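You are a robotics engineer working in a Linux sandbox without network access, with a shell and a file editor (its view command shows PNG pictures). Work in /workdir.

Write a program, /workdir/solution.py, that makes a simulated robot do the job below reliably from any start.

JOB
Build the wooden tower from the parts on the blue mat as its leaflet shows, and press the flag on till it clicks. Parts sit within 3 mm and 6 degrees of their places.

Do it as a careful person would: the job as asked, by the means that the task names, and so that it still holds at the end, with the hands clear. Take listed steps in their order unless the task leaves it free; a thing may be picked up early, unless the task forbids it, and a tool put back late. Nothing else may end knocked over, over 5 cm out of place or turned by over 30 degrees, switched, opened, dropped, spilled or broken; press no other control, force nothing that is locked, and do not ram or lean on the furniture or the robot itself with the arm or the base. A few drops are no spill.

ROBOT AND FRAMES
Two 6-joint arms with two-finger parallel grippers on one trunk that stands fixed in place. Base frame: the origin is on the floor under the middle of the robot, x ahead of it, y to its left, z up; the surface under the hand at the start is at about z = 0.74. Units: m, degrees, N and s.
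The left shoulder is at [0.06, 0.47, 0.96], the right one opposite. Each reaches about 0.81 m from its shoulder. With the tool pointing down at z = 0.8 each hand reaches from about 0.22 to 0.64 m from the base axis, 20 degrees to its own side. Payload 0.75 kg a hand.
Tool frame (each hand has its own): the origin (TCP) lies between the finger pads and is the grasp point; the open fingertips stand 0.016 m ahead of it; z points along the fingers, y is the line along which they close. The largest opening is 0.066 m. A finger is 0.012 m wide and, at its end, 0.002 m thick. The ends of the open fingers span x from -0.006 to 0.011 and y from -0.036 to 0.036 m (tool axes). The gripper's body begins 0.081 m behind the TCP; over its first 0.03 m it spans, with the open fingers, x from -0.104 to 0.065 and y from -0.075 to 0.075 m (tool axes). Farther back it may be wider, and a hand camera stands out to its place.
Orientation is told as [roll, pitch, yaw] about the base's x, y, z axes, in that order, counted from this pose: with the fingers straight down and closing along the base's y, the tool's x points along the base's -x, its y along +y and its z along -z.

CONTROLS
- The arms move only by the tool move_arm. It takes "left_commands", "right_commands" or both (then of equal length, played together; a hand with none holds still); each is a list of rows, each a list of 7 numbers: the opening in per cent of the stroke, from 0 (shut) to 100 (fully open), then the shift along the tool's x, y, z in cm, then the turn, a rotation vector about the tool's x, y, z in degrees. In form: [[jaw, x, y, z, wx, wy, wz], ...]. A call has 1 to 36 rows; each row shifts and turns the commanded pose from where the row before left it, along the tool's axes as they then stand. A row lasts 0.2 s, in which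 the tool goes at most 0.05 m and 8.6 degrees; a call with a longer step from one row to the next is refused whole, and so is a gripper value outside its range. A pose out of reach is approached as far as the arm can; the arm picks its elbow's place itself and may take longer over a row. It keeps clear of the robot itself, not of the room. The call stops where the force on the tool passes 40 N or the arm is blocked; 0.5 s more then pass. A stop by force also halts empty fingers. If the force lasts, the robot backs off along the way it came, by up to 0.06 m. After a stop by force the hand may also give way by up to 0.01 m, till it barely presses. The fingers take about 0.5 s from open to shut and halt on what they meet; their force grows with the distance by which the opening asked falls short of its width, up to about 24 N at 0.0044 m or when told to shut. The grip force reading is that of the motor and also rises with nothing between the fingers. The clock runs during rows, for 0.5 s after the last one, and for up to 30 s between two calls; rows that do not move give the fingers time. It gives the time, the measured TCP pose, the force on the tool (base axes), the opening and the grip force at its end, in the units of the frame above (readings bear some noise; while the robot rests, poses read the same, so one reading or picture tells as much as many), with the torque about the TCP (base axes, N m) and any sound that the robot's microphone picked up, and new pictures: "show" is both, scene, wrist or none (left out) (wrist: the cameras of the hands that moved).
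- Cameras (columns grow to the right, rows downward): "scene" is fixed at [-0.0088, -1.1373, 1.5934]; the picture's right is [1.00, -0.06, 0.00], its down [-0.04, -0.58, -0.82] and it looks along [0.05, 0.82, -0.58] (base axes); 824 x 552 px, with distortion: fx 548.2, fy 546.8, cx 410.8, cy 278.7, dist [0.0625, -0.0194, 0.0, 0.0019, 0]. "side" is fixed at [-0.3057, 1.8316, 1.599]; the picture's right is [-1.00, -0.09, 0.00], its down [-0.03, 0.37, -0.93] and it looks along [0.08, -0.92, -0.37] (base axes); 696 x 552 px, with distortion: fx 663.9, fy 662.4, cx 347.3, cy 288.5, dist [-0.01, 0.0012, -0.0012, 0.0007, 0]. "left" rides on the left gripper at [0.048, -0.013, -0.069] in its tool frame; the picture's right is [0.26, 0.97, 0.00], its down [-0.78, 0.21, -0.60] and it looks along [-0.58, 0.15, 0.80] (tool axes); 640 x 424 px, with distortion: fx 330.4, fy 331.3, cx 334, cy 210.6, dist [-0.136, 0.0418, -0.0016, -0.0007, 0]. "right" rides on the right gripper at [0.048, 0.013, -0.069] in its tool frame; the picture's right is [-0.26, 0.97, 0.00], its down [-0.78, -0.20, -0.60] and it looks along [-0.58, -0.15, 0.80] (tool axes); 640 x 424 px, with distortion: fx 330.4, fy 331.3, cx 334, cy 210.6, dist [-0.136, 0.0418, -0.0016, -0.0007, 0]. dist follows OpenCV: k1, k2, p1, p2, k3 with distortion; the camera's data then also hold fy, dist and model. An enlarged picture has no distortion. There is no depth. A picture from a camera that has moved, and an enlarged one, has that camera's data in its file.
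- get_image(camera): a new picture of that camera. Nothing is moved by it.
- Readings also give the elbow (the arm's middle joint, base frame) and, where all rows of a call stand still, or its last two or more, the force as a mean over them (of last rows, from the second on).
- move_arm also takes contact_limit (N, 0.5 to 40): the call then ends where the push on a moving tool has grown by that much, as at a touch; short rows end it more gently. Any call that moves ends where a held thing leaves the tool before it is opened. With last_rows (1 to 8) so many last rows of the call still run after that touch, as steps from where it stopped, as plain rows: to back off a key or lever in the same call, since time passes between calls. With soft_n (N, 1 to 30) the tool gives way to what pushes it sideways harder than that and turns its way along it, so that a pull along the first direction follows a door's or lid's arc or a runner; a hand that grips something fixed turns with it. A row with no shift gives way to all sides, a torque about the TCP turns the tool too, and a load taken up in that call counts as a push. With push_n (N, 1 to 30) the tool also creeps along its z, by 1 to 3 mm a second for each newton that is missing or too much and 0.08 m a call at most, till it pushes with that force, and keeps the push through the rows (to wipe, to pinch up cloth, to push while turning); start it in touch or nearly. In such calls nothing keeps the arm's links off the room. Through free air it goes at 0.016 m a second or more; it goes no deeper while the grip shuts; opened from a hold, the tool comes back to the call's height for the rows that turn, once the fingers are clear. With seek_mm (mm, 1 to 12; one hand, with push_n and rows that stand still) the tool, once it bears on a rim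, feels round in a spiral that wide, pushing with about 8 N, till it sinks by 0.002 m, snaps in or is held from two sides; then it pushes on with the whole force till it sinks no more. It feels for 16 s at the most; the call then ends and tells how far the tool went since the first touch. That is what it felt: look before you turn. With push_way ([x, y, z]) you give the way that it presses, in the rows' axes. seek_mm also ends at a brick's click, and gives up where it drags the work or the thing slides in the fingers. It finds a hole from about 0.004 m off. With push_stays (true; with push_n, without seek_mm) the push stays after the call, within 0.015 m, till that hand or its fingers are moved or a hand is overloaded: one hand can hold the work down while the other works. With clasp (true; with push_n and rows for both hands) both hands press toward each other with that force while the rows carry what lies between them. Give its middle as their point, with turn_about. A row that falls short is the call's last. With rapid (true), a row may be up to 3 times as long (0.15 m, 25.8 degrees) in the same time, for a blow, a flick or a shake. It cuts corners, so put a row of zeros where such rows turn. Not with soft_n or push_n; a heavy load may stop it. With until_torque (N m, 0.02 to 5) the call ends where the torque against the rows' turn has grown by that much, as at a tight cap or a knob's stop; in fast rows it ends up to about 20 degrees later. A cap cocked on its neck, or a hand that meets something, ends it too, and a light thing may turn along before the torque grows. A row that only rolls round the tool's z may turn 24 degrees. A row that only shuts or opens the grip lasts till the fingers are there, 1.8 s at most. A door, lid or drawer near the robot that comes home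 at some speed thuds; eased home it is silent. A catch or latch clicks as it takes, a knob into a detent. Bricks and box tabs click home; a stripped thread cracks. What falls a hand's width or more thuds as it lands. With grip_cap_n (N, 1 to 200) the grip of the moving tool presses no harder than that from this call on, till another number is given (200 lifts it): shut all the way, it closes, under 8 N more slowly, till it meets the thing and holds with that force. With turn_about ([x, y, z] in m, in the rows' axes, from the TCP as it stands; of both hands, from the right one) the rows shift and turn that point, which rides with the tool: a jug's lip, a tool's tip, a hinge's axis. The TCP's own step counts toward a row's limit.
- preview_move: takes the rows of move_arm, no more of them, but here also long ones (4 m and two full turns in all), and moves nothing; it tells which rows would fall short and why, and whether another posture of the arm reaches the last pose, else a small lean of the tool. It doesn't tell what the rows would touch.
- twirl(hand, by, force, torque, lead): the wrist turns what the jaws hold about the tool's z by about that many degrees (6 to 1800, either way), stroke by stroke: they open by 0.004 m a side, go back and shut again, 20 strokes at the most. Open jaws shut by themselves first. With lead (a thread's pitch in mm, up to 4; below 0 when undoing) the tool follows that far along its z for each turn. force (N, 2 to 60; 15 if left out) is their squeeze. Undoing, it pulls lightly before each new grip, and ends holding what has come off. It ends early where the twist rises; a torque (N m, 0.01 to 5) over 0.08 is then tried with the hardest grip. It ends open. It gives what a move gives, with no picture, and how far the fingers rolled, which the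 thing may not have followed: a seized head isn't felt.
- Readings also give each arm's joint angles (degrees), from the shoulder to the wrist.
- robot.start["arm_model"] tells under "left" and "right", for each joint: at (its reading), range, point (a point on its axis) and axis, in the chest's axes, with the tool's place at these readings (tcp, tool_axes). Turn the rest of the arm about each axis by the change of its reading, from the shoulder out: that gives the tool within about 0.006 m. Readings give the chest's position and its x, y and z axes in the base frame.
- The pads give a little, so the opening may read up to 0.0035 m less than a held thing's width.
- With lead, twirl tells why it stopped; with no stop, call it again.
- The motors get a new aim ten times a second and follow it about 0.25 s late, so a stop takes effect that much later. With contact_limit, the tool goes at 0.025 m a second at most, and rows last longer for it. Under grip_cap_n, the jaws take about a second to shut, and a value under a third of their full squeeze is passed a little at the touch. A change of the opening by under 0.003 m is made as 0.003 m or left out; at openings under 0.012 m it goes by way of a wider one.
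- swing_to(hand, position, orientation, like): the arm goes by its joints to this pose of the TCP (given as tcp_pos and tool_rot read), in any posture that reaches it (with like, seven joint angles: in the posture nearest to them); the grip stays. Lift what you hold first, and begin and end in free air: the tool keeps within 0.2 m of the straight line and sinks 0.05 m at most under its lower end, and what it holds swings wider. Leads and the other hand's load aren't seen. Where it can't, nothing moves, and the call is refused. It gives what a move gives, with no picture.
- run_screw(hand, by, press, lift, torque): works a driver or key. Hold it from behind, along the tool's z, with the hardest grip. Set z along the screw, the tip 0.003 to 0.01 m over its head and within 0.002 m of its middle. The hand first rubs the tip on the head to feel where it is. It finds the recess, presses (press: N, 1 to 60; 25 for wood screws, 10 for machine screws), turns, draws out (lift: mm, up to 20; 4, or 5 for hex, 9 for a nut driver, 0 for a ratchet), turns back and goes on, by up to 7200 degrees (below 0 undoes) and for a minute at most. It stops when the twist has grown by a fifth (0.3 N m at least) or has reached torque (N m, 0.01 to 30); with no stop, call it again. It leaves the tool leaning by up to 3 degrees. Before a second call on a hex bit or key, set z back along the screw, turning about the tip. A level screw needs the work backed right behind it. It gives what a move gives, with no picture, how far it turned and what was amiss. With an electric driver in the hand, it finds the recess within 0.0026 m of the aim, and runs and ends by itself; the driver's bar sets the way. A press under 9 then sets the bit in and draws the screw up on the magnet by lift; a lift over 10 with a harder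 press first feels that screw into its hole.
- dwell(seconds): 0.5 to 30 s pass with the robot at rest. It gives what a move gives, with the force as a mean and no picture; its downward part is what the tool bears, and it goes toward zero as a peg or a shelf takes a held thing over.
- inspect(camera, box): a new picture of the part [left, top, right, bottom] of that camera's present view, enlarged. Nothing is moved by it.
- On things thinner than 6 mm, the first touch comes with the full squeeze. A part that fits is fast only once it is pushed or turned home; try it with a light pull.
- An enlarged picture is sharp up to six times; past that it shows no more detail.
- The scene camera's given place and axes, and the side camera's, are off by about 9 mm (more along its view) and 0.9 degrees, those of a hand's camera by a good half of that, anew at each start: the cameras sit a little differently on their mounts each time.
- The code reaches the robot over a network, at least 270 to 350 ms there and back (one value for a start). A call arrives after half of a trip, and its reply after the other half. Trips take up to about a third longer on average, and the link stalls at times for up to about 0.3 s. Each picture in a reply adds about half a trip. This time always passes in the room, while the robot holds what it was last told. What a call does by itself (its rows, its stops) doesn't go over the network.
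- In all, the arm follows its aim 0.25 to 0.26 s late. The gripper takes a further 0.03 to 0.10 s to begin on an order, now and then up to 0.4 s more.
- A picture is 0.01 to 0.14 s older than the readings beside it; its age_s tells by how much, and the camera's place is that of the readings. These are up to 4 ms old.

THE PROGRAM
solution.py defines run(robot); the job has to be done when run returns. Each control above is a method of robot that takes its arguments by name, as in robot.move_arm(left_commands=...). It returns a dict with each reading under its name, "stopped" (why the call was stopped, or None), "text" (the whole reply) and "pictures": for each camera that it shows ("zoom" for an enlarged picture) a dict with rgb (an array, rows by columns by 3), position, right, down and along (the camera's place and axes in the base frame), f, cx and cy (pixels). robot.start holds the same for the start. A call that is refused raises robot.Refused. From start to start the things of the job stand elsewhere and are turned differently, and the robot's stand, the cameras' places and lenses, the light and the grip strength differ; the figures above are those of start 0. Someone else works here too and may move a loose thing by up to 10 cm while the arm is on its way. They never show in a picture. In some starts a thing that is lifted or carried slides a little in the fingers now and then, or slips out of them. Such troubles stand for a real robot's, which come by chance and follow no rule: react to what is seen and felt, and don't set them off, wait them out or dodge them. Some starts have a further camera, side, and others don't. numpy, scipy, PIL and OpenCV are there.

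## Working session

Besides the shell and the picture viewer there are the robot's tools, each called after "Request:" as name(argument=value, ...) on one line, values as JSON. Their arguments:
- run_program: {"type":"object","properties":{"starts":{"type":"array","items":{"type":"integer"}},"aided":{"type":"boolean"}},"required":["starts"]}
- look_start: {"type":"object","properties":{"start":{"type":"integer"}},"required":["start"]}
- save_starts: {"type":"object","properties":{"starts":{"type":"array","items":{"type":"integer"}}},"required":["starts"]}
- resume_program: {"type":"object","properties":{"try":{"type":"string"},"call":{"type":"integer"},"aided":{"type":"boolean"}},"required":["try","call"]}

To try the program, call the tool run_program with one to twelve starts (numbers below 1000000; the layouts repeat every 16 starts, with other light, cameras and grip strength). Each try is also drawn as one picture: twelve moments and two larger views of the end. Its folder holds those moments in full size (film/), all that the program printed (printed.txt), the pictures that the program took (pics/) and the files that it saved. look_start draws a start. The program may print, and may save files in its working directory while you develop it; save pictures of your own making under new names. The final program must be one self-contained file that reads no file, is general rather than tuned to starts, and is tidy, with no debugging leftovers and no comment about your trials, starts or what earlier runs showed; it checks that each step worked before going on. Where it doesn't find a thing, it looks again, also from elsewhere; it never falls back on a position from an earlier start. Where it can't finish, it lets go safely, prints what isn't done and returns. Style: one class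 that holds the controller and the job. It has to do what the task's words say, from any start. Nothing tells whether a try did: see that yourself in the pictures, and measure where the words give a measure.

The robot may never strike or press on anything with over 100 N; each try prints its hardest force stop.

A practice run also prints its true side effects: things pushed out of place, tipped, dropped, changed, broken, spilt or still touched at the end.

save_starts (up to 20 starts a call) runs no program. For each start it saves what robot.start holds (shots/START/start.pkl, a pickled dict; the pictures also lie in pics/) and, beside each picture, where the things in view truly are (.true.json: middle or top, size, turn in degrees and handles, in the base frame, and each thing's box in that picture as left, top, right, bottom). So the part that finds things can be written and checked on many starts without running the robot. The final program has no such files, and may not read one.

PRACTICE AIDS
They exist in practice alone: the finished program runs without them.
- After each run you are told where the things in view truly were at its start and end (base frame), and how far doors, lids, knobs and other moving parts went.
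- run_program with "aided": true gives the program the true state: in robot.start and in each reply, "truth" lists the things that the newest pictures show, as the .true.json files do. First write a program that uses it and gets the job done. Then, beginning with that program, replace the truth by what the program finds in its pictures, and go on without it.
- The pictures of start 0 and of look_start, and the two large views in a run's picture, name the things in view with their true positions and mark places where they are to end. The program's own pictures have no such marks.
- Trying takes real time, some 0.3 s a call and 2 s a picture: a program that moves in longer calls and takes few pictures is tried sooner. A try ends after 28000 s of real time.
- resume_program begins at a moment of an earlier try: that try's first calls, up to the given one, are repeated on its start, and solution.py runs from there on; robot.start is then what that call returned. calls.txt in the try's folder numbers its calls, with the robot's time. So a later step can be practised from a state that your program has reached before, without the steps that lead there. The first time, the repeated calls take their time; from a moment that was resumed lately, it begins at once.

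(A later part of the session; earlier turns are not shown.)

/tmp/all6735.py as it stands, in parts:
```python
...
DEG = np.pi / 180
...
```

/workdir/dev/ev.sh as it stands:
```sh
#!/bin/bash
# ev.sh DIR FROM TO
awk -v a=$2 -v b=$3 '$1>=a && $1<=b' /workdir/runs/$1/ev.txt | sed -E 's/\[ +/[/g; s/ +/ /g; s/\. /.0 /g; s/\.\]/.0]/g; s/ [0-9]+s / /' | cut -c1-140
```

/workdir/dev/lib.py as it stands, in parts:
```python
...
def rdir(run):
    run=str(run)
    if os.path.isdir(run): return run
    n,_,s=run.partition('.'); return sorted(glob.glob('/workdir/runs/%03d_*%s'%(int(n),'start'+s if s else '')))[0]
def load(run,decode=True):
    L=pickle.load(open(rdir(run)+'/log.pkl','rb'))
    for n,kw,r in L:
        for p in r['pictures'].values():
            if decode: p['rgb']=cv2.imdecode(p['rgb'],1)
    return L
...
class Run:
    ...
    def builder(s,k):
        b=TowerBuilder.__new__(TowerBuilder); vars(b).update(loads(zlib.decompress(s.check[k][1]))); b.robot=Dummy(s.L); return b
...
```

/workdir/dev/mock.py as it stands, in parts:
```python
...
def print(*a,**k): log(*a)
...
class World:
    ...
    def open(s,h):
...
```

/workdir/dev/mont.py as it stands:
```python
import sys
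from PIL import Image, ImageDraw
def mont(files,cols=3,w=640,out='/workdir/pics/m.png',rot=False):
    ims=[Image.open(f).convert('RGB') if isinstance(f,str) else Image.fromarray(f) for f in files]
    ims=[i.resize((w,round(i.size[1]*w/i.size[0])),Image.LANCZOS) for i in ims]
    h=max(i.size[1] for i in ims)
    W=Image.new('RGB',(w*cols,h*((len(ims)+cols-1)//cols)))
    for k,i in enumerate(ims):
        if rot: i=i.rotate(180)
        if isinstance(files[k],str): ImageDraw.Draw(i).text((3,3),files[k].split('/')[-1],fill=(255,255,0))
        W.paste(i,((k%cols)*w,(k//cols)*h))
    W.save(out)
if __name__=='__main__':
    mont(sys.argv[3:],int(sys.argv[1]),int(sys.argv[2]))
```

Request:
run_program(starts=[32,33,34,35,36,37,38,39,40,41,43,47], aided=true)

```text
start 32: the program ran to its end; ended at 2606 s after 756 calls; force stops 0; side effects: none; picture: runs/022_start32/film.png
truly, at the start (base frame, m): tower base middle [0.533, -0.097, 0.747], turned -84.0 degrees; large tower leg middle [0.558, 0.03, 0.773], turned -66.0 degrees; large tower leg middle [0.601, 0.135, 0.773], turned -17.0 degrees; large tower leg middle [0.487, 0.033, 0.773], turned -90.0 degrees; large tower leg middle [0.518, 0.142, 0.773], turned 158.0 degrees; tower arch middle [0.374, -0.262, 0.762], turned 128.0 degrees; tower arch middle [0.307, 0.128, 0.762], turned -170.0 degrees; tower arch middle [0.458, 0.114, 0.762], turned -74.0 degrees; tower arch middle [0.282, 0.233, 0.762], turned 124.0 degrees; large tower deck middle [0.568, -0.262, 0.746], turned -88.0 degrees; small tower leg middle [0.299, 0.076, 0.766], turned -161.0 degrees; small tower leg middle [0.339, -0.179, 0.766], turned -114.0 degrees; small tower leg middle [0.4, 0.149, 0.766], turned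 164.0 degrees; small tower leg middle [0.375, -0.037, 0.766], turned -93.0 degrees; small tower deck middle [0.36, -0.345, 0.746], turned 147.0 degrees; wide tower shaft middle [0.531, -0.361, 0.765], turned 96.0 degrees
truly, at the end (base frame, m): tower base middle [0.365, -0.005, 0.747], turned -92.0 degrees; large tower leg middle [0.323, 0.041, 0.781], turned 88.0 degrees; large tower leg middle [0.411, 0.037, 0.781], turned -2.0 degrees; large tower leg middle [0.32, -0.047, 0.781], turned 178.0 degrees; large tower leg middle [0.408, -0.051, 0.781], turned -93.0 degrees; tower arch middle [0.363, -0.065, 0.769], turned 178.0 degrees; tower arch middle [0.367, 0.055, 0.769], turned -1.0 degrees; tower arch middle [0.425, -0.008, 0.769], turned -92.0 degrees; tower arch middle [0.305, -0.003, 0.769], turned 88.0 degrees; large tower deck middle [0.366, -0.004, 0.814], turned -92.0 degrees; small tower leg middle [0.341, -0.027, 0.841], turned 178.0 degrees; small tower leg middle [0.343, 0.021, 0.841], turned 88.0 degrees; small tower leg middle [0.391, 0.019, 0.841], turned -2.0 degrees; small tower leg middle [0.389, -0.029, 0.841], turned -92.0 degrees; small tower deck middle [0.366, -0.004, 0.867], turned -92.0 degrees; wide tower shaft middle [0.366, -0.003, 0.893], turned 88.0 degrees
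The tower is built and the flag has clicked home.
real 10398 s, 757 calls

start 33: the program ran to its end; ended at 3780 s after 986 calls; force stops 0; side effects: none; picture: runs/022_start33/film.png
truly, at the start (base frame, m): tower base middle [0.559, -0.019, 0.747], turned -164.0 degrees; large tower leg middle [0.63, 0.134, 0.773], turned -94.0 degrees; large tower leg middle [0.564, 0.212, 0.773], turned 23.0 degrees; large tower leg middle [0.516, 0.128, 0.773], turned -88.0 degrees; large tower leg middle [0.497, 0.249, 0.773], turned -177.0 degrees; tower arch middle [0.653, 0.314, 0.762], turned 77.0 degrees; tower arch middle [0.588, 0.288, 0.762], turned -149.0 degrees; tower arch middle [0.429, -0.029, 0.762], turned -94.0 degrees; tower arch middle [0.412, 0.247, 0.762], turned 5.0 degrees; large tower deck middle [0.586, -0.209, 0.746], turned -173.0 degrees; small tower leg middle [0.333, 0.216, 0.766], turned 100.0 degrees; small tower leg middle [0.301, 0.172, 0.766], turned -174.0 degrees; small tower leg middle [0.36, -0.174, 0.766], turned -55.0 degrees; small tower leg middle [0.348, 0.108, 0.766], turned 115.0 degrees; small tower deck middle [0.461, -0.248, 0.746], turned 101.0 degrees; wide tower shaft middle [0.278, -0.221, 0.765], turned -100.0 degrees
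truly, at the end (base frame, m): tower base middle [0.367, -0.007, 0.747], turned 179.0 degrees; large tower leg middle [0.411, -0.051, 0.781], turned -91.0 degrees; large tower leg middle [0.412, 0.037, 0.781], turned -1.0 degrees; large tower leg middle [0.324, 0.038, 0.781], turned 89.0 degrees; large tower leg middle [0.323, -0.05, 0.781], turned 179.0 degrees; tower arch middle [0.427, -0.007, 0.769], turned 90.0 degrees; tower arch middle [0.307, -0.006, 0.769], turned -90.0 degrees; tower arch middle [0.367, -0.066, 0.769], turned -1.0 degrees; tower arch middle [0.368, 0.053, 0.769], turned 0.0 degrees; large tower deck middle [0.368, -0.007, 0.814], turned -91.0 degrees; small tower leg middle [0.344, -0.031, 0.841], turned 180.0 degrees; small tower leg middle [0.392, 0.017, 0.841], turned -1.0 degrees; small tower leg middle [0.344, 0.017, 0.841], turned 90.0 degrees; small tower leg middle [0.392, -0.031, 0.841], turned -91.0 degrees; small tower deck middle [0.368, -0.006, 0.867], turned 0.0 degrees; wide tower shaft middle [0.368, -0.007, 0.893], turned 180.0 degrees
Setback: the large leg has slipped out
Setback: the large leg is not where it was
Setback: the arch has slipped out
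Setback: the arch is not where it was
Setback: the flag is not where it was
Setback: the flag has slipped out
Stopped: there is no way to carry the flag
Not in the tower: flag
real 12316 s, 987 calls

start 34: the program ran to its end; ended at 2457 s after 718 calls; force stops 1, the hardest at 40 N; side effects: none; picture: runs/022_start34/film.png
truly, at the start (base frame, m): tower base middle [0.501, 0.012, 0.747], turned -92.0 degrees; large tower leg middle [0.578, 0.145, 0.773], turned -104.0 degrees; large tower leg middle [0.59, 0.217, 0.773], turned -1.0 degrees; large tower leg middle [0.477, 0.151, 0.773], turned -84.0 degrees; large tower leg middle [0.389, 0.186, 0.773], turned -145.0 degrees; tower arch middle [0.383, -0.045, 0.762], turned -95.0 degrees; tower arch middle [0.39, 0.034, 0.762], turned -99.0 degrees; tower arch middle [0.305, 0.018, 0.762], turned -97.0 degrees; tower arch middle [0.323, 0.35, 0.762], turned 156.0 degrees; large tower deck middle [0.563, -0.212, 0.746], turned 101.0 degrees; small tower leg middle [0.303, 0.26, 0.766], turned 61.0 degrees; small tower leg middle [0.282, 0.088, 0.766], turned -16.0 degrees; small tower leg middle [0.36, 0.128, 0.766], turned 176.0 degrees; small tower leg middle [0.269, -0.055, 0.766], turned 59.0 degrees; small tower deck middle [0.441, -0.202, 0.746], turned -68.0 degrees; wide tower shaft middle [0.315, -0.12, 0.765], turned -29.0 degrees
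truly, at the end (base frame, m): tower base middle [0.409, 0.025, 0.747], turned -86.0 degrees; large tower leg middle [0.368, -0.022, 0.781], turned -176.0 degrees; large tower leg middle [0.45, 0.073, 0.781], turned 4.0 degrees; large tower leg middle [0.456, -0.015, 0.781], turned -86.0 degrees; large tower leg middle [0.362, 0.066, 0.781], turned 94.0 degrees; tower arch middle [0.413, -0.034, 0.769], turned -176.0 degrees; tower arch middle [0.404, 0.085, 0.769], turned -176.0 degrees; tower arch middle [0.349, 0.021, 0.769], turned 94.0 degrees; tower arch middle [0.469, 0.03, 0.769], turned -86.0 degrees; large tower deck middle [0.409, 0.026, 0.814], turned 94.0 degrees; small tower leg middle [0.386, 0.0, 0.841], turned -176.0 degrees; small tower leg middle [0.383, 0.048, 0.841], turned 94.0 degrees; small tower leg middle [0.431, 0.052, 0.841], turned 4.0 degrees; small tower leg middle [0.435, 0.003, 0.841], turned -86.0 degrees; small tower deck middle [0.409, 0.026, 0.867], turned -86.0 degrees; wide tower shaft middle [0.409, 0.026, 0.893], turned 94.0 degrees
Setback: the tower is not where it was
Setback: stopped in row 3 (right hand): the force on the tool passed its limit at 40 N (the readings are from after the stop); the commanded pose is now the measured one
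Stopped: there is no room for the flag
While clearing the right hand: there is no room for the flag
Not in the tower: flag
real 9833 s, 719 calls

start 35: the program ran to its end; ended at 2894 s after 833 calls; force stops 0; side effects: none; picture: runs/022_start35/film.png
truly, at the start (base frame, m): tower base middle [0.483, -0.171, 0.747], turned -92.0 degrees; large tower leg middle [0.635, -0.125, 0.773], turned -121.0 degrees; large tower leg middle [0.608, 0.058, 0.773], turned -4.0 degrees; large tower leg middle [0.566, -0.039, 0.773], turned -57.0 degrees; large tower leg middle [0.541, 0.114, 0.773], turned 168.0 degrees; tower arch middle [0.496, -0.011, 0.762], turned -88.0 degrees; tower arch middle [0.442, 0.06, 0.762], turned -101.0 degrees; tower arch middle [0.359, 0.114, 0.762], turned -137.0 degrees; tower arch middle [0.349, 0.215, 0.762], turned 50.0 degrees; large tower deck middle [0.611, -0.381, 0.746], turned -49.0 degrees; small tower leg middle [0.42, 0.119, 0.766], turned 173.0 degrees; small tower leg middle [0.361, -0.033, 0.766], turned 131.0 degrees; small tower leg middle [0.426, -0.022, 0.766], turned 44.0 degrees; small tower leg middle [0.316, -0.14, 0.766], turned -95.0 degrees; small tower deck middle [0.457, -0.337, 0.746], turned -86.0 degrees; wide tower shaft middle [0.353, -0.205, 0.765], turned 91.0 degrees
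truly, at the end (base frame, m): tower base middle [0.358, -0.01, 0.747], turned -91.0 degrees; large tower leg middle [0.402, -0.055, 0.781], turned -91.0 degrees; large tower leg middle [0.315, 0.035, 0.781], turned 89.0 degrees; large tower leg middle [0.403, 0.033, 0.781], turned -1.0 degrees; large tower leg middle [0.314, -0.054, 0.781], turned 179.0 degrees; tower arch middle [0.357, -0.07, 0.769], turned -1.0 degrees; tower arch middle [0.418, -0.012, 0.769], turned -91.0 degrees; tower arch middle [0.36, 0.049, 0.769], turned 179.0 degrees; tower arch middle [0.298, -0.009, 0.769], turned 89.0 degrees; large tower deck middle [0.359, -0.01, 0.814], turned -1.0 degrees; small tower leg middle [0.335, -0.034, 0.841], turned 179.0 degrees; small tower leg middle [0.383, -0.035, 0.841], turned -91.0 degrees; small tower leg middle [0.384, 0.013, 0.841], turned -1.0 degrees; small tower leg middle [0.336, 0.014, 0.841], turned 89.0 degrees; small tower deck middle [0.359, -0.011, 0.867], turned -91.0 degrees; wide tower shaft middle [0.359, -0.011, 0.893], turned -91.0 degrees
Setback: the wide shaft is not where it was
The tower is built and the flag has clicked home.
real 10727 s, 834 calls

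start 36: the program ran to its end; ended at 5595 s after 1224 calls; force stops 0; side effects: none; picture: runs/022_start36/film.png
truly, at the start (base frame, m): tower base middle [0.55, 0.045, 0.747], turned -90.0 degrees; large tower leg middle [0.651, 0.18, 0.773], turned -79.0 degrees; large tower leg middle [0.622, 0.306, 0.773], turned -12.0 degrees; large tower leg middle [0.557, 0.19, 0.773], turned -91.0 degrees; large tower leg middle [0.525, 0.307, 0.773], turned -177.0 degrees; tower arch middle [0.351, 0.174, 0.762], turned -86.0 degrees; tower arch middle [0.39, 0.375, 0.762], turned 110.0 degrees; tower arch middle [0.754, 0.269, 0.762], turned -132.0 degrees; tower arch middle [0.46, 0.196, 0.762], turned -113.0 degrees; large tower deck middle [0.619, -0.168, 0.746], turned -68.0 degrees; small tower leg middle [0.384, 0.267, 0.766], turned -88.0 degrees; small tower leg middle [0.413, 0.164, 0.766], turned 174.0 degrees; small tower leg middle [0.432, 0.26, 0.766], turned 31.0 degrees; small tower leg middle [0.67, -0.069, 0.766], turned 10.0 degrees; small tower deck middle [0.484, -0.108, 0.746], turned 1.0 degrees; wide tower shaft middle [0.409, -0.157, 0.765], turned 52.0 degrees
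truly, at the end (base frame, m): tower base middle [0.355, 0.046, 0.747], turned -88.0 degrees; large tower leg middle [0.4, 0.003, 0.781], turned -88.0 degrees; large tower leg middle [0.398, 0.091, 0.781], turned 2.0 degrees; large tower leg middle [0.309, 0.089, 0.781], turned 91.0 degrees; large tower leg middle [0.312, 0.001, 0.781], turned -178.0 degrees; tower arch middle [0.353, 0.106, 0.769], turned -178.0 degrees; tower arch middle [0.415, 0.048, 0.769], turned -88.0 degrees; tower arch middle [0.357, -0.014, 0.769], turned -178.0 degrees; tower arch middle [0.295, 0.044, 0.769], turned 92.0 degrees; large tower deck middle [0.355, 0.045, 0.814], turned -88.0 degrees; small tower leg middle [0.33, 0.069, 0.841], turned 92.0 degrees; small tower leg middle [0.331, 0.021, 0.841], turned -178.0 degrees; small tower leg middle [0.379, 0.022, 0.841], turned -88.0 degrees; small tower leg middle [0.378, 0.07, 0.841], turned 2.0 degrees; small tower deck middle [0.354, 0.045, 0.867], turned 92.0 degrees; wide tower shaft middle [0.354, 0.045, 0.893], turned -178.0 degrees
Setback: the large deck has slipped out
Setback: the dome cannot be seated as it is held
Setback: the fingers have missed the dome
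Setback: the fingers have missed the dome
Setback: the fingers have missed the dome
Setback: the fingers have missed the dome
Setback: the fingers have missed the dome
Setback: the fingers have missed the dome
Setback: the fingers have missed the dome
Setback: the fingers have missed the dome
Setback: the fingers have missed the dome
Setback: the fingers have missed the dome
Setback: the fingers have missed the dome
Setback: the fingers have missed the dome
Setback: the fingers have missed the dome
Setback: the fingers have missed the dome
Setback: the dome is not where it was
Setback: the fingers have missed the dome
Setback: the fingers have missed the dome
Setback: the fingers have missed the dome
Setback: the fingers have missed the dome
Setback: the fingers have missed the dome
Setback: the dome is not where it was
Setback: row 1 steps farther than a row can; nothing moved
Setback: row 1 steps farther than a row can; nothing moved
Setback: row 1 steps farther than a row can; nothing moved
Stopped: row 1 steps farther than a row can; nothing moved
While clearing the right hand: row 1 steps farther than a row can; nothing moved
Not in the tower: dome, flag
real 15637 s, 1221 calls

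start 37: the program ran to its end; ended at 2473 s after 696 calls; force stops 0; side effects: none; picture: runs/022_start37/film.png
truly, at the start (base frame, m): tower base middle [0.545, -0.048, 0.747], turned -94.0 degrees; large tower leg middle [0.611, 0.089, 0.773], turned -87.0 degrees; large tower leg middle [0.633, 0.157, 0.773], turned 4.0 degrees; large tower leg middle [0.545, 0.097, 0.773], turned -75.0 degrees; large tower leg middle [0.553, 0.192, 0.773], turned 161.0 degrees; tower arch middle [0.349, 0.248, 0.762], turned -169.0 degrees; tower arch middle [0.362, 0.138, 0.762], turned -20.0 degrees; tower arch middle [0.452, 0.081, 0.762], turned 103.0 degrees; tower arch middle [0.323, 0.06, 0.762], turned 61.0 degrees; large tower deck middle [0.605, -0.223, 0.746], turned -93.0 degrees; small tower leg middle [0.396, -0.039, 0.766], turned 65.0 degrees; small tower leg middle [0.378, -0.276, 0.766], turned -118.0 degrees; small tower leg middle [0.366, 0.199, 0.766], turned 9.0 degrees; small tower leg middle [0.325, -0.082, 0.766], turned -132.0 degrees; small tower deck middle [0.407, -0.151, 0.746], turned -7.0 degrees; wide tower shaft middle [0.514, -0.341, 0.765], turned -118.0 degrees
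truly, at the end (base frame, m): tower base middle [0.364, 0.015, 0.747], turned -92.0 degrees; large tower leg middle [0.407, -0.03, 0.781], turned -92.0 degrees; large tower leg middle [0.322, 0.061, 0.781], turned 88.0 degrees; large tower leg middle [0.41, 0.058, 0.781], turned -2.0 degrees; large tower leg middle [0.319, -0.027, 0.781], turned 178.0 degrees; tower arch middle [0.424, 0.013, 0.769], turned -92.0 degrees; tower arch middle [0.366, 0.075, 0.769], turned -2.0 degrees; tower arch middle [0.362, -0.045, 0.769], turned 178.0 degrees; tower arch middle [0.304, 0.017, 0.769], turned -92.0 degrees; large tower deck middle [0.365, 0.016, 0.814], turned -92.0 degrees; small tower leg middle [0.342, 0.04, 0.841], turned 88.0 degrees; small tower leg middle [0.388, -0.009, 0.841], turned -91.0 degrees; small tower leg middle [0.34, -0.008, 0.841], turned 178.0 degrees; small tower leg middle [0.39, 0.039, 0.841], turned -2.0 degrees; small tower deck middle [0.365, 0.016, 0.867], turned 89.0 degrees; wide tower shaft middle [0.365, 0.016, 0.893], turned -91.0 degrees
The tower is built and the flag has clicked home.
real 10082 s, 697 calls

start 38: the program ran to its end; ended at 692 s after 253 calls; force stops 0; side effects: tw leg1 on the floor; picture: runs/022_start38/film.png
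truly, at the start (base frame, m): tower base middle [0.55, -0.055, 0.747], turned -90.0 degrees; large tower leg middle [0.605, 0.091, 0.773], turned -84.0 degrees; large tower leg middle [0.713, 0.155, 0.773], turned -26.0 degrees; large tower leg middle [0.51, 0.094, 0.773], turned -84.0 degrees; large tower leg middle [0.504, 0.168, 0.773], turned -176.0 degrees; tower arch middle [0.316, -0.226, 0.762], turned -109.0 degrees; tower arch middle [0.33, -0.168, 0.762], turned 164.0 degrees; tower arch middle [0.381, 0.162, 0.762], turned 45.0 degrees; tower arch middle [0.354, 0.238, 0.762], turned -24.0 degrees; large tower deck middle [0.533, -0.274, 0.746], turned -93.0 degrees; small tower leg middle [0.6, 0.291, 0.766], turned 60.0 degrees; small tower leg middle [0.443, 0.196, 0.766], turned 110.0 degrees; small tower leg middle [0.416, -0.068, 0.766], turned 65.0 degrees; small tower leg middle [0.413, 0.012, 0.766], turned -119.0 degrees; small tower deck middle [0.422, -0.215, 0.746], turned 68.0 degrees; wide tower shaft middle [0.508, -0.365, 0.765], turned -62.0 degrees
truly, at the end (base frame, m): tower base middle [0.36, -0.006, 0.747], turned -92.0 degrees; large tower leg middle [0.402, -0.052, 0.781], turned -92.0 degrees; large tower leg middle [0.432, -0.121, 0.018], turned 75.0 degrees; large tower leg middle [0.406, 0.036, 0.781], turned -3.0 degrees; large tower leg middle [0.314, -0.048, 0.781], turned 178.0 degrees; tower arch middle [0.316, -0.226, 0.762], turned -109.0 degrees; tower arch middle [0.33, -0.168, 0.762], turned 164.0 degrees; tower arch middle [0.381, 0.162, 0.762], turned 45.0 degrees; tower arch middle [0.354, 0.238, 0.762], turned -24.0 degrees; large tower deck middle [0.533, -0.274, 0.746], turned -93.0 degrees; small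 tower leg middle [0.6, 0.291, 0.766], turned 60.0 degrees; small tower leg middle [0.443, 0.196, 0.766], turned 110.0 degrees; small tower leg middle [0.354, -0.281, 0.766], turned -121.0 degrees; small tower leg middle [0.328, 0.193, 0.766], turned 99.0 degrees; small tower deck middle [0.422, -0.215, 0.746], turned 68.0 degrees; wide tower shaft middle [0.508, -0.365, 0.765], turned -62.0 degrees
Setback: the dome is not where it was
Setback: the large leg is not where it was
Setback: row 1 steps farther than a row can; nothing moved
Setback: row 1 steps farther than a row can; nothing moved
Setback: row 1 steps farther than a row can; nothing moved
Setback: row 1 steps farther than a row can; nothing moved
Setback: row 1 steps farther than a row can; nothing moved
Setback: row 1 steps farther than a row can; nothing moved
Setback: row 1 steps farther than a row can; nothing moved
Setback: row 1 steps farther than a row can; nothing moved
Setback: row 1 steps farther than a row can; nothing moved
Setback: row 1 steps farther than a row can; nothing moved
Setback: row 1 steps farther than a row can; nothing moved
Setback: row 1 steps farther than a row can; nothing moved
Setback: row 1 steps farther than a row can; nothing moved
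Setback: row 1 steps farther than a row can; nothing moved
Setback: row 1 steps farther than a row can; nothing moved
Setback: row 1 steps farther than a row can; nothing moved
Setback: row 1 steps farther than a row can; nothing moved
Setback: row 1 steps farther than a row can; nothing moved
Setback: row 1 steps farther than a row can; nothing moved
Setback: row 1 steps farther than a row can; nothing moved
Setback: row 1 steps farther than a row can; nothing moved
Setback: row 1 steps farther than a row can; nothing moved
Setback: row 1 steps farther than a row can; nothing moved
Setback: row 1 steps farther than a row can; nothing moved
Stopped: row 1 steps farther than a row can; nothing moved
While clearing the left hand: row 1 steps farther than a row can; nothing moved
Not in the tower: large leg, arch, arch, arch, arch, large deck, small leg, small leg, small leg, small leg, small deck, wide shaft, middle shaft, narrow shaft, cabin, dome, flag
real 1549 s, 229 calls

start 39: the program ran to its end; ended at 2347 s after 688 calls; force stops 0; side effects: none; picture: runs/022_start39/film.png
truly, at the start (base frame, m): tower base middle [0.597, 0.051, 0.747], turned 91.0 degrees; large tower leg middle [0.603, 0.189, 0.773], turned -82.0 degrees; large tower leg middle [0.667, 0.235, 0.773], turned -4.0 degrees; large tower leg middle [0.506, 0.195, 0.773], turned -70.0 degrees; large tower leg middle [0.528, 0.309, 0.773], turned -177.0 degrees; tower arch middle [0.497, 0.005, 0.762], turned -90.0 degrees; tower arch middle [0.379, 0.214, 0.762], turned 29.0 degrees; tower arch middle [0.308, 0.083, 0.762], turned 154.0 degrees; tower arch middle [0.386, 0.262, 0.762], turned -168.0 degrees; large tower deck middle [0.594, -0.142, 0.746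], turned -97.0 degrees; small tower leg middle [0.324, 0.366, 0.766], turned -162.0 degrees; small tower leg middle [0.35, -0.009, 0.766], turned -96.0 degrees; small tower leg middle [0.437, 0.154, 0.766], turned 160.0 degrees; small tower leg middle [0.408, 0.104, 0.766], turned -91.0 degrees; small tower deck middle [0.326, -0.173, 0.746], turned -2.0 degrees; wide tower shaft middle [0.434, -0.119, 0.765], turned 135.0 degrees
truly, at the end (base frame, m): tower base middle [0.356, 0.02, 0.747], turned 91.0 degrees; large tower leg middle [0.401, -0.023, 0.781], turned -89.0 degrees; large tower leg middle [0.399, 0.065, 0.781], turned 1.0 degrees; large tower leg middle [0.311, 0.063, 0.781], turned 91.0 degrees; large tower leg middle [0.313, -0.025, 0.781], turned -179.0 degrees; tower arch middle [0.357, -0.04, 0.769], turned 2.0 degrees; tower arch middle [0.296, 0.019, 0.769], turned -89.0 degrees; tower arch middle [0.355, 0.08, 0.769], turned 1.0 degrees; tower arch middle [0.416, 0.021, 0.769], turned -89.0 degrees; large tower deck middle [0.355, 0.02, 0.814], turned -89.0 degrees; small tower leg middle [0.379, 0.044, 0.841], turned 1.0 degrees; small tower leg middle [0.38, -0.004, 0.841], turned -89.0 degrees; small tower leg middle [0.331, 0.044, 0.841], turned 91.0 degrees; small tower leg middle [0.332, -0.005, 0.841], turned -179.0 degrees; small tower deck middle [0.356, 0.02, 0.867], turned -89.0 degrees; wide tower shaft middle [0.732, -0.145, 0.755], turned -93.0 degrees
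Setback: the large leg is not where it was
Setback: the large leg has slipped out
Setback: the large leg has slipped out
Setback: the large leg is not where it was
Setback: the wide shaft has slipped out
Stopped: there is no way to carry the wide shaft
Not in the tower: wide shaft, middle shaft, narrow shaft, cabin, dome, flag
real 8459 s, 689 calls

start 40: the program ran to its end; ended at 3161 s after 893 calls; force stops 0; side effects: none; picture: runs/022_start40/film.png
truly, at the start (base frame, m): tower base middle [0.516, -0.092, 0.747], turned -94.0 degrees; large tower leg middle [0.615, 0.031, 0.773], turned -98.0 degrees; large tower leg middle [0.583, 0.12, 0.773], turned 5.0 degrees; large tower leg middle [0.49, 0.042, 0.773], turned -71.0 degrees; large tower leg middle [0.517, 0.136, 0.773], turned 177.0 degrees; tower arch middle [0.428, 0.087, 0.762], turned 109.0 degrees; tower arch middle [0.571, 0.199, 0.762], turned -130.0 degrees; tower arch middle [0.286, 0.052, 0.762], turned 32.0 degrees; tower arch middle [0.403, -0.009, 0.762], turned -83.0 degrees; large tower deck middle [0.543, -0.354, 0.746], turned 8.0 degrees; small tower leg middle [0.346, 0.21, 0.766], turned -16.0 degrees; small tower leg middle [0.359, -0.001, 0.766], turned -33.0 degrees; small tower leg middle [0.29, 0.142, 0.766], turned 56.0 degrees; small tower leg middle [0.292, -0.038, 0.766], turned -84.0 degrees; small tower deck middle [0.532, -0.234, 0.746], turned -62.0 degrees; wide tower shaft middle [0.329, -0.368, 0.765], turned -149.0 degrees
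truly, at the end (base frame, m): tower base middle [0.404, 0.037, 0.747], turned -90.0 degrees; large tower leg middle [0.448, -0.007, 0.781], turned -90.0 degrees; large tower leg middle [0.36, 0.081, 0.781], turned 90.0 degrees; large tower leg middle [0.448, 0.081, 0.781], turned 0.0 degrees; large tower leg middle [0.36, -0.007, 0.781], turned -180.0 degrees; tower arch middle [0.344, 0.037, 0.769], turned 90.0 degrees; tower arch middle [0.464, 0.037, 0.769], turned 90.0 degrees; tower arch middle [0.405, 0.096, 0.769], turned -180.0 degrees; tower arch middle [0.404, -0.024, 0.769], turned -180.0 degrees; large tower deck middle [0.405, 0.037, 0.814], turned 90.0 degrees; small tower leg middle [0.381, 0.013, 0.841], turned -180.0 degrees; small tower leg middle [0.381, 0.061, 0.841], turned 90.0 degrees; small tower leg middle [0.429, 0.062, 0.841], turned 0.0 degrees; small tower leg middle [0.429, 0.014, 0.841], turned -90.0 degrees; small tower deck middle [0.405, 0.038, 0.867], turned 91.0 degrees; wide tower shaft middle [0.405, 0.038, 0.893], turned 91.0 degrees
Setback: the fingers have missed the narrow shaft
Setback: the tower is not where it was
Setback: the narrow shaft has slipped out
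The tower is built and the flag has clicked home.
real 11180 s, 894 calls

start 41: the program ran to its end; ended at 2861 s after 750 calls; force stops 0; side effects: none; picture: runs/022_start41/film.png
truly, at the start (base frame, m): tower base middle [0.536, 0.007, 0.747], turned 4.0 degrees; large tower leg middle [0.626, 0.128, 0.773], turned -87.0 degrees; large tower leg middle [0.563, 0.233, 0.773], turned -1.0 degrees; large tower leg middle [0.541, 0.155, 0.773], turned -96.0 degrees; large tower leg middle [0.462, 0.183, 0.773], turned -165.0 degrees; tower arch middle [0.378, 0.176, 0.762], turned 148.0 degrees; tower arch middle [0.561, 0.303, 0.762], turned 146.0 degrees; tower arch middle [0.389, 0.014, 0.762], turned 86.0 degrees; tower arch middle [0.465, 0.263, 0.762], turned -29.0 degrees; large tower deck middle [0.545, -0.162, 0.746], turned 78.0 degrees; small tower leg middle [0.296, 0.156, 0.766], turned -9.0 degrees; small tower leg middle [0.411, -0.046, 0.766], turned 16.0 degrees; small tower leg middle [0.341, -0.049, 0.766], turned 54.0 degrees; small tower leg middle [0.326, -0.271, 0.766], turned 175.0 degrees; small tower deck middle [0.39, -0.175, 0.746], turned -69.0 degrees; wide tower shaft middle [0.294, 0.065, 0.765], turned 138.0 degrees
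truly, at the end (base frame, m): tower base middle [0.36, 0.023, 0.747], turned 1.0 degrees; large tower leg middle [0.406, -0.021, 0.781], turned -89.0 degrees; large tower leg middle [0.404, 0.068, 0.781], turned 1.0 degrees; large tower leg middle [0.316, 0.066, 0.781], turned 91.0 degrees; large tower leg middle [0.318, -0.022, 0.781], turned -179.0 degrees; tower arch middle [0.359, 0.082, 0.769], turned -179.0 degrees; tower arch middle [0.362, -0.037, 0.769], turned -178.0 degrees; tower arch middle [0.42, 0.024, 0.769], turned 91.0 degrees; tower arch middle [0.301, 0.021, 0.769], turned -89.0 degrees; large tower deck middle [0.361, 0.023, 0.814], turned 91.0 degrees; small tower leg middle [0.338, -0.002, 0.841], turned -179.0 degrees; small tower leg middle [0.385, 0.047, 0.841], turned 1.0 degrees; small tower leg middle [0.386, -0.001, 0.841], turned -89.0 degrees; small tower leg middle [0.337, 0.046, 0.841], turned 91.0 degrees; small tower deck middle [0.361, 0.022, 0.867], turned 91.0 degrees; wide tower shaft middle [0.361, 0.022, 0.893], turned 91.0 degrees
Setback: the dome cannot be seated as it is held
Setback: the dome is not where it was
Setback: the fingers have missed the dome
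Setback: the dome is not where it was
Setback: the dome has slipped out
Setback: the dome cannot be seated as it is held
Stopped: there is no room for the dome
While clearing the left hand: there is no room for the dome
Not in the tower: dome, flag
real 11047 s, 751 calls

start 43: the program ran to its end; ended at 2553 s after 710 calls; force stops 0; side effects: none; picture: runs/022_start43/film.png
truly, at the start (base frame, m): tower base middle [0.546, -0.053, 0.747], turned 93.0 degrees; large tower leg middle [0.636, 0.077, 0.773], turned -82.0 degrees; large tower leg middle [0.624, 0.166, 0.773], turned 0.0 degrees; large tower leg middle [0.491, 0.07, 0.773], turned -97.0 degrees; large tower leg middle [0.561, 0.166, 0.773], turned 175.0 degrees; tower arch middle [0.367, 0.243, 0.762], turned -168.0 degrees; tower arch middle [0.623, 0.261, 0.762], turned -78.0 degrees; tower arch middle [0.339, 0.117, 0.762], turned 23.0 degrees; tower arch middle [0.345, 0.178, 0.762], turned 99.0 degrees; large tower deck middle [0.605, -0.24, 0.746], turned -89.0 degrees; small tower leg middle [0.482, 0.196, 0.766], turned -23.0 degrees; small tower leg middle [0.4, -0.044, 0.766], turned 29.0 degrees; small tower leg middle [0.416, 0.184, 0.766], turned 163.0 degrees; small tower leg middle [0.411, -0.159, 0.766], turned -64.0 degrees; small tower deck middle [0.333, -0.312, 0.746], turned -84.0 degrees; wide tower shaft middle [0.454, -0.254, 0.765], turned -23.0 degrees
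truly, at the end (base frame, m): tower base middle [0.362, 0.014, 0.747], turned 88.0 degrees; large tower leg middle [0.405, -0.032, 0.781], turned -92.0 degrees; large tower leg middle [0.408, 0.057, 0.781], turned -2.0 degrees; large tower leg middle [0.317, -0.029, 0.781], turned 178.0 degrees; large tower leg middle [0.32, 0.059, 0.781], turned 88.0 degrees; tower arch middle [0.302, 0.015, 0.769], turned 89.0 degrees; tower arch middle [0.422, 0.012, 0.769], turned -91.0 degrees; tower arch middle [0.36, -0.046, 0.769], turned 178.0 degrees; tower arch middle [0.364, 0.074, 0.769], turned -2.0 degrees; large tower deck middle [0.363, 0.014, 0.814], turned -2.0 degrees; small tower leg middle [0.387, -0.01, 0.841], turned -92.0 degrees; small tower leg middle [0.388, 0.038, 0.841], turned -2.0 degrees; small tower leg middle [0.338, -0.009, 0.841], turned 178.0 degrees; small tower leg middle [0.34, 0.039, 0.841], turned 88.0 degrees; small tower deck middle [0.363, 0.015, 0.867], turned 88.0 degrees; wide tower shaft middle [0.363, 0.015, 0.893], turned -92.0 degrees
The tower is built and the flag has clicked home.
real 10176 s, 711 calls

start 47: the program ran to its end; ended at 2582 s after 776 calls; force stops 0; side effects: none; picture: runs/022_start47/film.png
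truly, at the start (base frame, m): tower base middle [0.549, -0.047, 0.747], turned -86.0 degrees; large tower leg middle [0.596, 0.077, 0.773], turned -86.0 degrees; large tower leg middle [0.656, 0.079, 0.773], turned -2.0 degrees; large tower leg middle [0.477, 0.108, 0.773], turned -82.0 degrees; large tower leg middle [0.613, 0.164, 0.773], turned 177.0 degrees; tower arch middle [0.309, -0.06, 0.762], turned -107.0 degrees; tower arch middle [0.663, -0.101, 0.762], turned 103.0 degrees; tower arch middle [0.389, 0.191, 0.762], turned -53.0 degrees; tower arch middle [0.544, 0.135, 0.762], turned 96.0 degrees; large tower deck middle [0.614, -0.238, 0.746], turned 75.0 degrees; small tower leg middle [0.484, 0.223, 0.766], turned -77.0 degrees; small tower leg middle [0.313, 0.126, 0.766], turned -10.0 degrees; small tower leg middle [0.428, -0.118, 0.766], turned 45.0 degrees; small tower leg middle [0.376, -0.069, 0.766], turned 74.0 degrees; small tower deck middle [0.439, -0.219, 0.746], turned -88.0 degrees; wide tower shaft middle [0.4, 0.061, 0.765], turned -75.0 degrees
truly, at the end (base frame, m): tower base middle [0.364, -0.001, 0.747], turned -90.0 degrees; large tower leg middle [0.407, -0.045, 0.781], turned -90.0 degrees; large tower leg middle [0.407, 0.043, 0.781], turned 0.0 degrees; large tower leg middle [0.319, -0.045, 0.781], turned 180.0 degrees; large tower leg middle [0.319, 0.043, 0.781], turned 90.0 degrees; tower arch middle [0.363, -0.061, 0.769], turned 180.0 degrees; tower arch middle [0.424, 0.0, 0.769], turned -90.0 degrees; tower arch middle [0.364, 0.059, 0.769], turned -180.0 degrees; tower arch middle [0.303, 0.0, 0.769], turned -90.0 degrees; large tower deck middle [0.363, -0.001, 0.814], turned 90.0 degrees; small tower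 leg middle [0.388, -0.026, 0.841], turned -90.0 degrees; small tower leg middle [0.339, -0.025, 0.841], turned 180.0 degrees; small tower leg middle [0.388, 0.023, 0.841], turned 0.0 degrees; small tower leg middle [0.34, 0.023, 0.841], turned 90.0 degrees; small tower deck middle [0.364, -0.001, 0.867], turned 180.0 degrees; wide tower shaft middle [0.364, -0.001, 0.893], turned 90.0 degrees
Setback: the flag does not go in
Stopped: there is no room for the flag
While clearing the right hand: there is no room for the flag
Not in the tower: flag
real 10435 s, 777 calls
```

```bash
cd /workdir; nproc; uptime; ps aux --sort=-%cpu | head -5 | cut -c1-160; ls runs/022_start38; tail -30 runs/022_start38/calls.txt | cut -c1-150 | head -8
```

```text
2
 07:25:31 up 11:53,  0 users,  load average: 0.04, 0.01, 0.00
USER       PID %CPU %MEM    VSZ   RSS TTY      STAT START   TIME COMMAND
root         1  0.3  0.3  66112 13948 ?        S<Ll Dec29   2:26 /process_api --firecracker-init --addr 0.0.0.0:2024 --max-ws-buffer-size 32768 --block-local-co
root        43  0.0  0.0      0     0 ?        SN   Dec29   0:12 [khugepaged]
root       433  0.0  0.0   5544  1160 ?        Sl   Dec29   0:03 line_io_tools/binary_backend --uid 1000 --gid 1000 --startup-timeout 60 --env {"AWS_CA_BUNDLE":
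calls.txt
dbg.pkl
ev.txt
film
film.png
log.pkl
pics
printed.txt
solution.py
199 502.0 s move_arm
200 508.1 s move_arm
201 513.9 s move_arm
202 514.2 s inspect
203 516.4 s move_arm
204 518.2 s move_arm
205 519.6 s move_arm
206 525.1 s move_arm
```

```bash
cd /workdir; dev/ev.sh 022_start38 0 300 | grep -v "mv miss" | tail -75 | head -50
```

```text
212 audit
214 #109 examine search base sc 0.78 seen 0.90 [0.9 1.2 0.1 0.3 0.0 0.2]
217 #114 examine search base sc 0.81 seen 0.98 [1.1 4.4 2.3 0.1 -0.1 -0.1]
217 CHECKPOINT 12 built 3 missing ['large leg']
217 find_missing
228 RAISE Refused('row 1 steps farther than a row can; nothing moved')
228 CHECKPOINT 13 built 3 missing ['large leg']
228 audit
228 RAISE Refused('row 1 steps farther than a row can; nothing moved')
228 CHECKPOINT 14 built 3 missing ['large leg']
228 audit
228 RAISE Refused('row 1 steps farther than a row can; nothing moved')
228 CHECKPOINT 15 built 3 missing ['large leg']
228 audit
228 RAISE Refused('row 1 steps farther than a row can; nothing moved')
228 CHECKPOINT 16 built 3 missing ['large leg']
228 audit
228 RAISE Refused('row 1 steps farther than a row can; nothing moved')
228 CHECKPOINT 17 built 3 missing ['large leg']
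228 audit
228 RAISE Refused('row 1 steps farther than a row can; nothing moved')
228 CHECKPOINT 18 built 3 missing ['large leg']
228 audit
228 RAISE Refused('row 1 steps farther than a row can; nothing moved')
228 CHECKPOINT 19 built 3 missing ['large leg']
228 audit
228 RAISE Refused('row 1 steps farther than a row can; nothing moved')
228 CHECKPOINT 20 built 3 missing ['large leg']
228 audit
228 RAISE Refused('row 1 steps farther than a row can; nothing moved')
228 CHECKPOINT 21 built 3 missing ['large leg']
228 audit
228 RAISE Refused('row 1 steps farther than a row can; nothing moved')
228 CHECKPOINT 22 built 3 missing ['large leg']
228 audit
228 RAISE Refused('row 1 steps farther than a row can; nothing moved')
228 CHECKPOINT 23 built 3 missing ['large leg']
228 audit
228 RAISE Refused('row 1 steps farther than a row can; nothing moved')
228 CHECKPOINT 24 built 3 missing ['large leg']
228 audit
228 RAISE Refused('row 1 steps farther than a row can; nothing moved')
228 CHECKPOINT 25 built 3 missing ['large leg']
228 audit
228 RAISE Refused('row 1 steps farther than a row can; nothing moved')
228 CHECKPOINT 26 built 3 missing ['large leg']
228 audit
228 RAISE Refused('row 1 steps farther than a row can; nothing moved')
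228 CHECKPOINT 27 built 3 missing ['large leg']
228 audit
```

```bash
cd /workdir; dev/ev.sh 022_start38 150 212 | grep -v "examine" | cut -c1-130| tail -42; sed -n '226,236p' runs/022_start38/calls.txt; cat > /tmp/a.py <<'E'
exec(open('/workdir/dev/lib.py').read())
R=Run('22.38')
for m in R.moves[-2:]: print(m[0],m[1]/DEG,m[3]/DEG,m[4]/DEG,m[5],len(m[2]))
for k in (12,13,14):
    b=R.builder(k)
    for a in b.arms.values(): print(k,a.hand,a.q/DEG,a.aim/DEG)
for i in range(222,229): print(i,R.L[i][0],[len(v) for v in R.L[i][1].values() if isinstance(v,list)],R.L[i][2].get('left_joint angles'),R.L[i][2]['text'][:0])
E
python3 /tmp/a.py
```

```text
179 mv miss [0.6 -1.8 1.6 -0.0 -0.1 -0.2] F [3.2, -1.0, 3.3] w 34.7
180 #100 check search large leg sc 0.80 seen 1.00 [-0.1 -2.1 1.9 -0.2 -0.1 0.5]
181 mv miss [0.5 -0.1 1.0 -0.1 0.0 -0.1] F [-14.6, 11.2, 2.0] w 34.7
182 mv miss [0.5 -1.7 1.4 -0.3 0.1 -0.0 ] F [-15.7, 12.4, 2.0] w 34.7
183 mv miss [1.0 -1.2 2.1 -0.1 -0.0 -0.0 ] F [16.7, -12.6, -3.6] w 34.7
184 mv miss [1.1 -1.3 2.4 -0.2 -0.1 -0.0 ] F [14.5, -10.7, -2.9] w 34.7
185 mv miss [0.4 -1.2 0.5 -0.2 -0.1 -0.1] F [17.3, -12.9, -3.5] w 34.7
186 seat left large leg 
186 sight left large leg [49.0 -49.0 8.0] y90.0
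188 #101 check_held refit large leg sc 0.81 seen 0.95 [0.4 -0.6 0.1 -0.8 0.2 0.5]
188 #102 sight search base sc 0.80 seen 0.73 [-2.1 -0.1 -0.2 0.1 0.1 -0.2]
188 #103 sight search base sc 0.84 seen 0.33 [0.2 0.1 -0.2 -0.1 0.1 -0.0 ]
188 -> [409.8 -59.5 747.4] y88.7
188 insert left [409.8 -59.5 747.4] y88.7 6
189 mv miss [0.8 0.1 -2.7 0.1 -0.1 -0.4] F [8.3, -17.7, -3.3] w 23.8
190 mv miss [0.6 0.8 -0.2 0.0 -0.1 -0.1] F [2.5, -1.6, 2.6] w 23.8
191 mv miss [0.5 0.4 -1.0 0.1 0.1 -0.0 ] F [0.4, 0.7, 3.0] w 23.8
192 mv miss [0.9 -0.1 2.1 -0.0 -0.1 0.0 ] F [1.1, -1.6, 6.5] w 23.8
193 mv miss [0.7 -0.0 0.0 -0.1 0.1 0.2] F [-2.1, 4.3, 1.7] w 23.8
194 mv miss [0.6 0.1 2.8 -0.2 -0.1 0.0 ] F [-0.9, 2.9, 5.1] w 23.8
194 -> True
195 #104 check_held refit large leg sc 0.80 seen 0.94 [-0.0 -0.0 -0.2 -0.1 -0.4 -0.4]
195 leave_seated left
198 #105 leave_seated search large leg sc 0.81 seen 1.00 [-0.4 -0.1 -0.3 -0.2 0.1 -0.0 ]
198 CHECKPOINT 10 built 3 missing []
198 pick left large leg at [699.0 159.0] tilt 43 effort 13.0 ->stop
201 mv miss [0.8 -0.9 1.1 0.0 -0.1 0.0 ] F [0.1, -0.7, 3.5] w 34.7
202 #106 check search large leg sc 0.79 seen 1.00 [0.2 -2.6 2.0 -0.2 -0.5 0.1]
203 mv miss [1.4 -0.7 3.4 0.1 -0.4 -0.3] F [-4.9, 3.2, 2.9] w 34.7
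204 mv miss [-1.0 -0.3 0.8 -0.1 -0.1 0.1] F [-16.7, 10.5, 4.3] w 34.7
205 set_down left [335.0 115.0 740.0] y180.0
206 mv miss [1.8 0.6 18.6 0.1 0.1 0.4] F [1.3, -1.4, 2.7] w 23.4
207 #107 check_held refit large leg sc 0.83 seen 0.88 [-0.1 0.1 -0.7 -0.1 0.1 0.2]
208 mv miss [-1.2 -0.2 32.7 0.5 -0.1 -0.2] F [0.0, 1.3, 3.3] w 23.4
209 mv miss [-0.8 -2.0 43.2 0.1 -0.1 -0.4] F [-2.0, 6.3, 3.2] w 23.4
209 release left
210 !! ['heard: thud'] None
211 mv miss [-1.2 -2.9 45.3 0.4 0.0 -0.6] F [0.8, 0.8, -5.7] w 34.3
212 #108 check search large leg sc 0.15 seen 1.00 [2.4 -0.1 -1.1 -1.4 -1.8 -1.7]
212 RAISE RuntimeError('the large leg is not where it was')
212 CHECKPOINT 11 built 3 missing ['large leg']
212 audit
226 659.9 s inspect
227 674.1 s move_arm
228 674.4 s inspect
left [ -76.58   41.27   34.16   21.92  110.74 -112.71] [-74.14  20.61  69.3   11.27  87.17 -86.52] [ -76.66   48.51   14.48   24.31  121.34 -107.77] 225 7
left [ -76.66   48.51   14.48   24.31  121.34 -107.77] [-64.47  -9.28 109.67  11.15  76.53 -77.72] [ -76.66   49.04   13.68   24.42  121.76 -107.66] 227 17
12 left [ -3.09 -11.89  91.34   6.89  99.02   1.1 ] [ -2.14 -12.93 100.02   6.45  90.43   0.81]
12 right [ 62.52  -1.49 117.25  -7.59  42.36  26.91] [ 63.04  -1.84 117.52  -8.04  41.79  27.48]
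13 left [ -76.66   49.04   13.68   24.42  121.76 -107.66] [-64.47  -9.28 109.67  11.15  76.53 -77.72]
13 right [ -1.53 -12.69  99.81   4.29  92.75   0.59] [ -1.72 -13.66  99.66   4.35  92.67   0.35]
14 left [ -76.66   49.04   13.68   24.42  121.76 -107.66] [-64.47  -9.28 109.67  11.15  76.53 -77.72]
14 right [ -1.53 -12.69  99.81   4.29  92.75   0.59] [ -1.72 -13.66  99.66   4.35  92.67   0.35]
222 inspect [4] None 
223 move_arm [26] [76.6, 41.3, 0.0, 34.1, -21.9, 110.7, 112.7] 
224 inspect [4] None 
225 move_arm [10] [76.7, 48.6, 0.0, 14.5, -24.3, 121.3, 107.8] 
226 inspect [4] None 
227 move_arm [23] [76.6, 49.1, 0.0, 13.7, -24.4, 121.7, 107.6] 
228 inspect [4] None 
```

```bash
cd /workdir; cat > dev/timing.py <<'E'
# timing.py RUNDIR: robot time split into call time and compute time, by context
exec(open('/workdir/dev/lib.py').read())
import collections
for run in sys.argv[1:]:
    L=load(run,False); t=[float(l.split()[1]) for l in open(rdir(run)+'/calls.txt') if l.split()[0].isdigit()]
    ev=[l.split() for l in open(rdir(run)+'/ev.txt') if l[0].isdigit()]
    ctx={}; 
    for l in open(rdir(run)+'/ev.txt'):
        w=l.split()
        if len(w)>2 and w[0].isdigit() and w[2] in('pick','audit','find_missing','sight','insert','set_down','calibrate','find_hole','leave_seated','CHECKPOINT','find_base','slide_base'): ctx[int(w[0])]=w[2]
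    cur='start'; T=collections.Counter(); N=collections.Counter(); P=collections.Counter()
    for i in range(1,min(len(L),len(t))-1):
        n,kw,r=L[i+1]; cur=ctx.get(i,cur)
        rows=max([len(v) for k,v in kw.items() if k.endswith('commands')]+[0]); own=(rows*.2+.5 if rows else 0)+.45
        T[cur]+=t[i]-t[i-1]-own; N[cur]+=own; P[cur]+=n=='inspect'
    print(run,'calls',len(L),'pics',sum(P.values()),'motion %.0f'%sum(N.values()),'rest %.0f'%sum(T.values()),{k:(round(v),round(N[k]),P[k]) for k,v in T.items()})
E
python3 dev/timing.py 22.32 22.37 22.43 21.24; head -5 runs/022_start32/calls.txt
```

```text
22.32 calls 757 pics 196 motion 1693 rest 901 {'start': (1, 0, 0), 'calibrate': (74, 119, 48), 'pick': (232, 467, 37), 'set_down': (-1, 142, 16), 'sight': (-2, 188, 21), 'insert': (14, 323, 19), 'leave_seated': (14, 79, 20), 'audit': (569, 356, 34), 'find_hole': (0, 19, 1)}
22.37 calls 697 pics 181 motion 1580 rest 879 {'start': (1, 0, 0), 'calibrate': (68, 118, 44), 'pick': (221, 421, 33), 'set_down': (-1, 88, 10), 'sight': (-2, 177, 20), 'insert': (11, 336, 19), 'leave_seated': (12, 79, 20), 'audit': (571, 343, 34), 'find_hole': (0, 20, 1)}
22.43 calls 711 pics 191 motion 1576 rest 966 {'start': (1, 0, 0), 'calibrate': (70, 120, 48), 'pick': (254, 435, 38), 'set_down': (4, 76, 10), 'sight': (3, 163, 21), 'insert': (30, 331, 19), 'leave_seated': (24, 79, 20), 'audit': (580, 348, 34), 'find_hole': (1, 23, 1)}
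21.24 calls 663 pics 164 motion 1442 rest 190 {'start': (1, 0, 0), 'calibrate': (75, 118, 47), 'pick': (55, 512, 38), 'set_down': (2, 77, 8), 'sight': (1, 210, 25), 'insert': (44, 495, 42), 'find_missing': (12, 7, 3), 'find_hole': (1, 20, 1), 'CHECKPOINT': (0, 4, 0)}
1 1.0 s swing_to
2 2.0 s swing_to
3 6.2 s move_arm
4 9.4 s move_arm
5 9.7 s get_image
```

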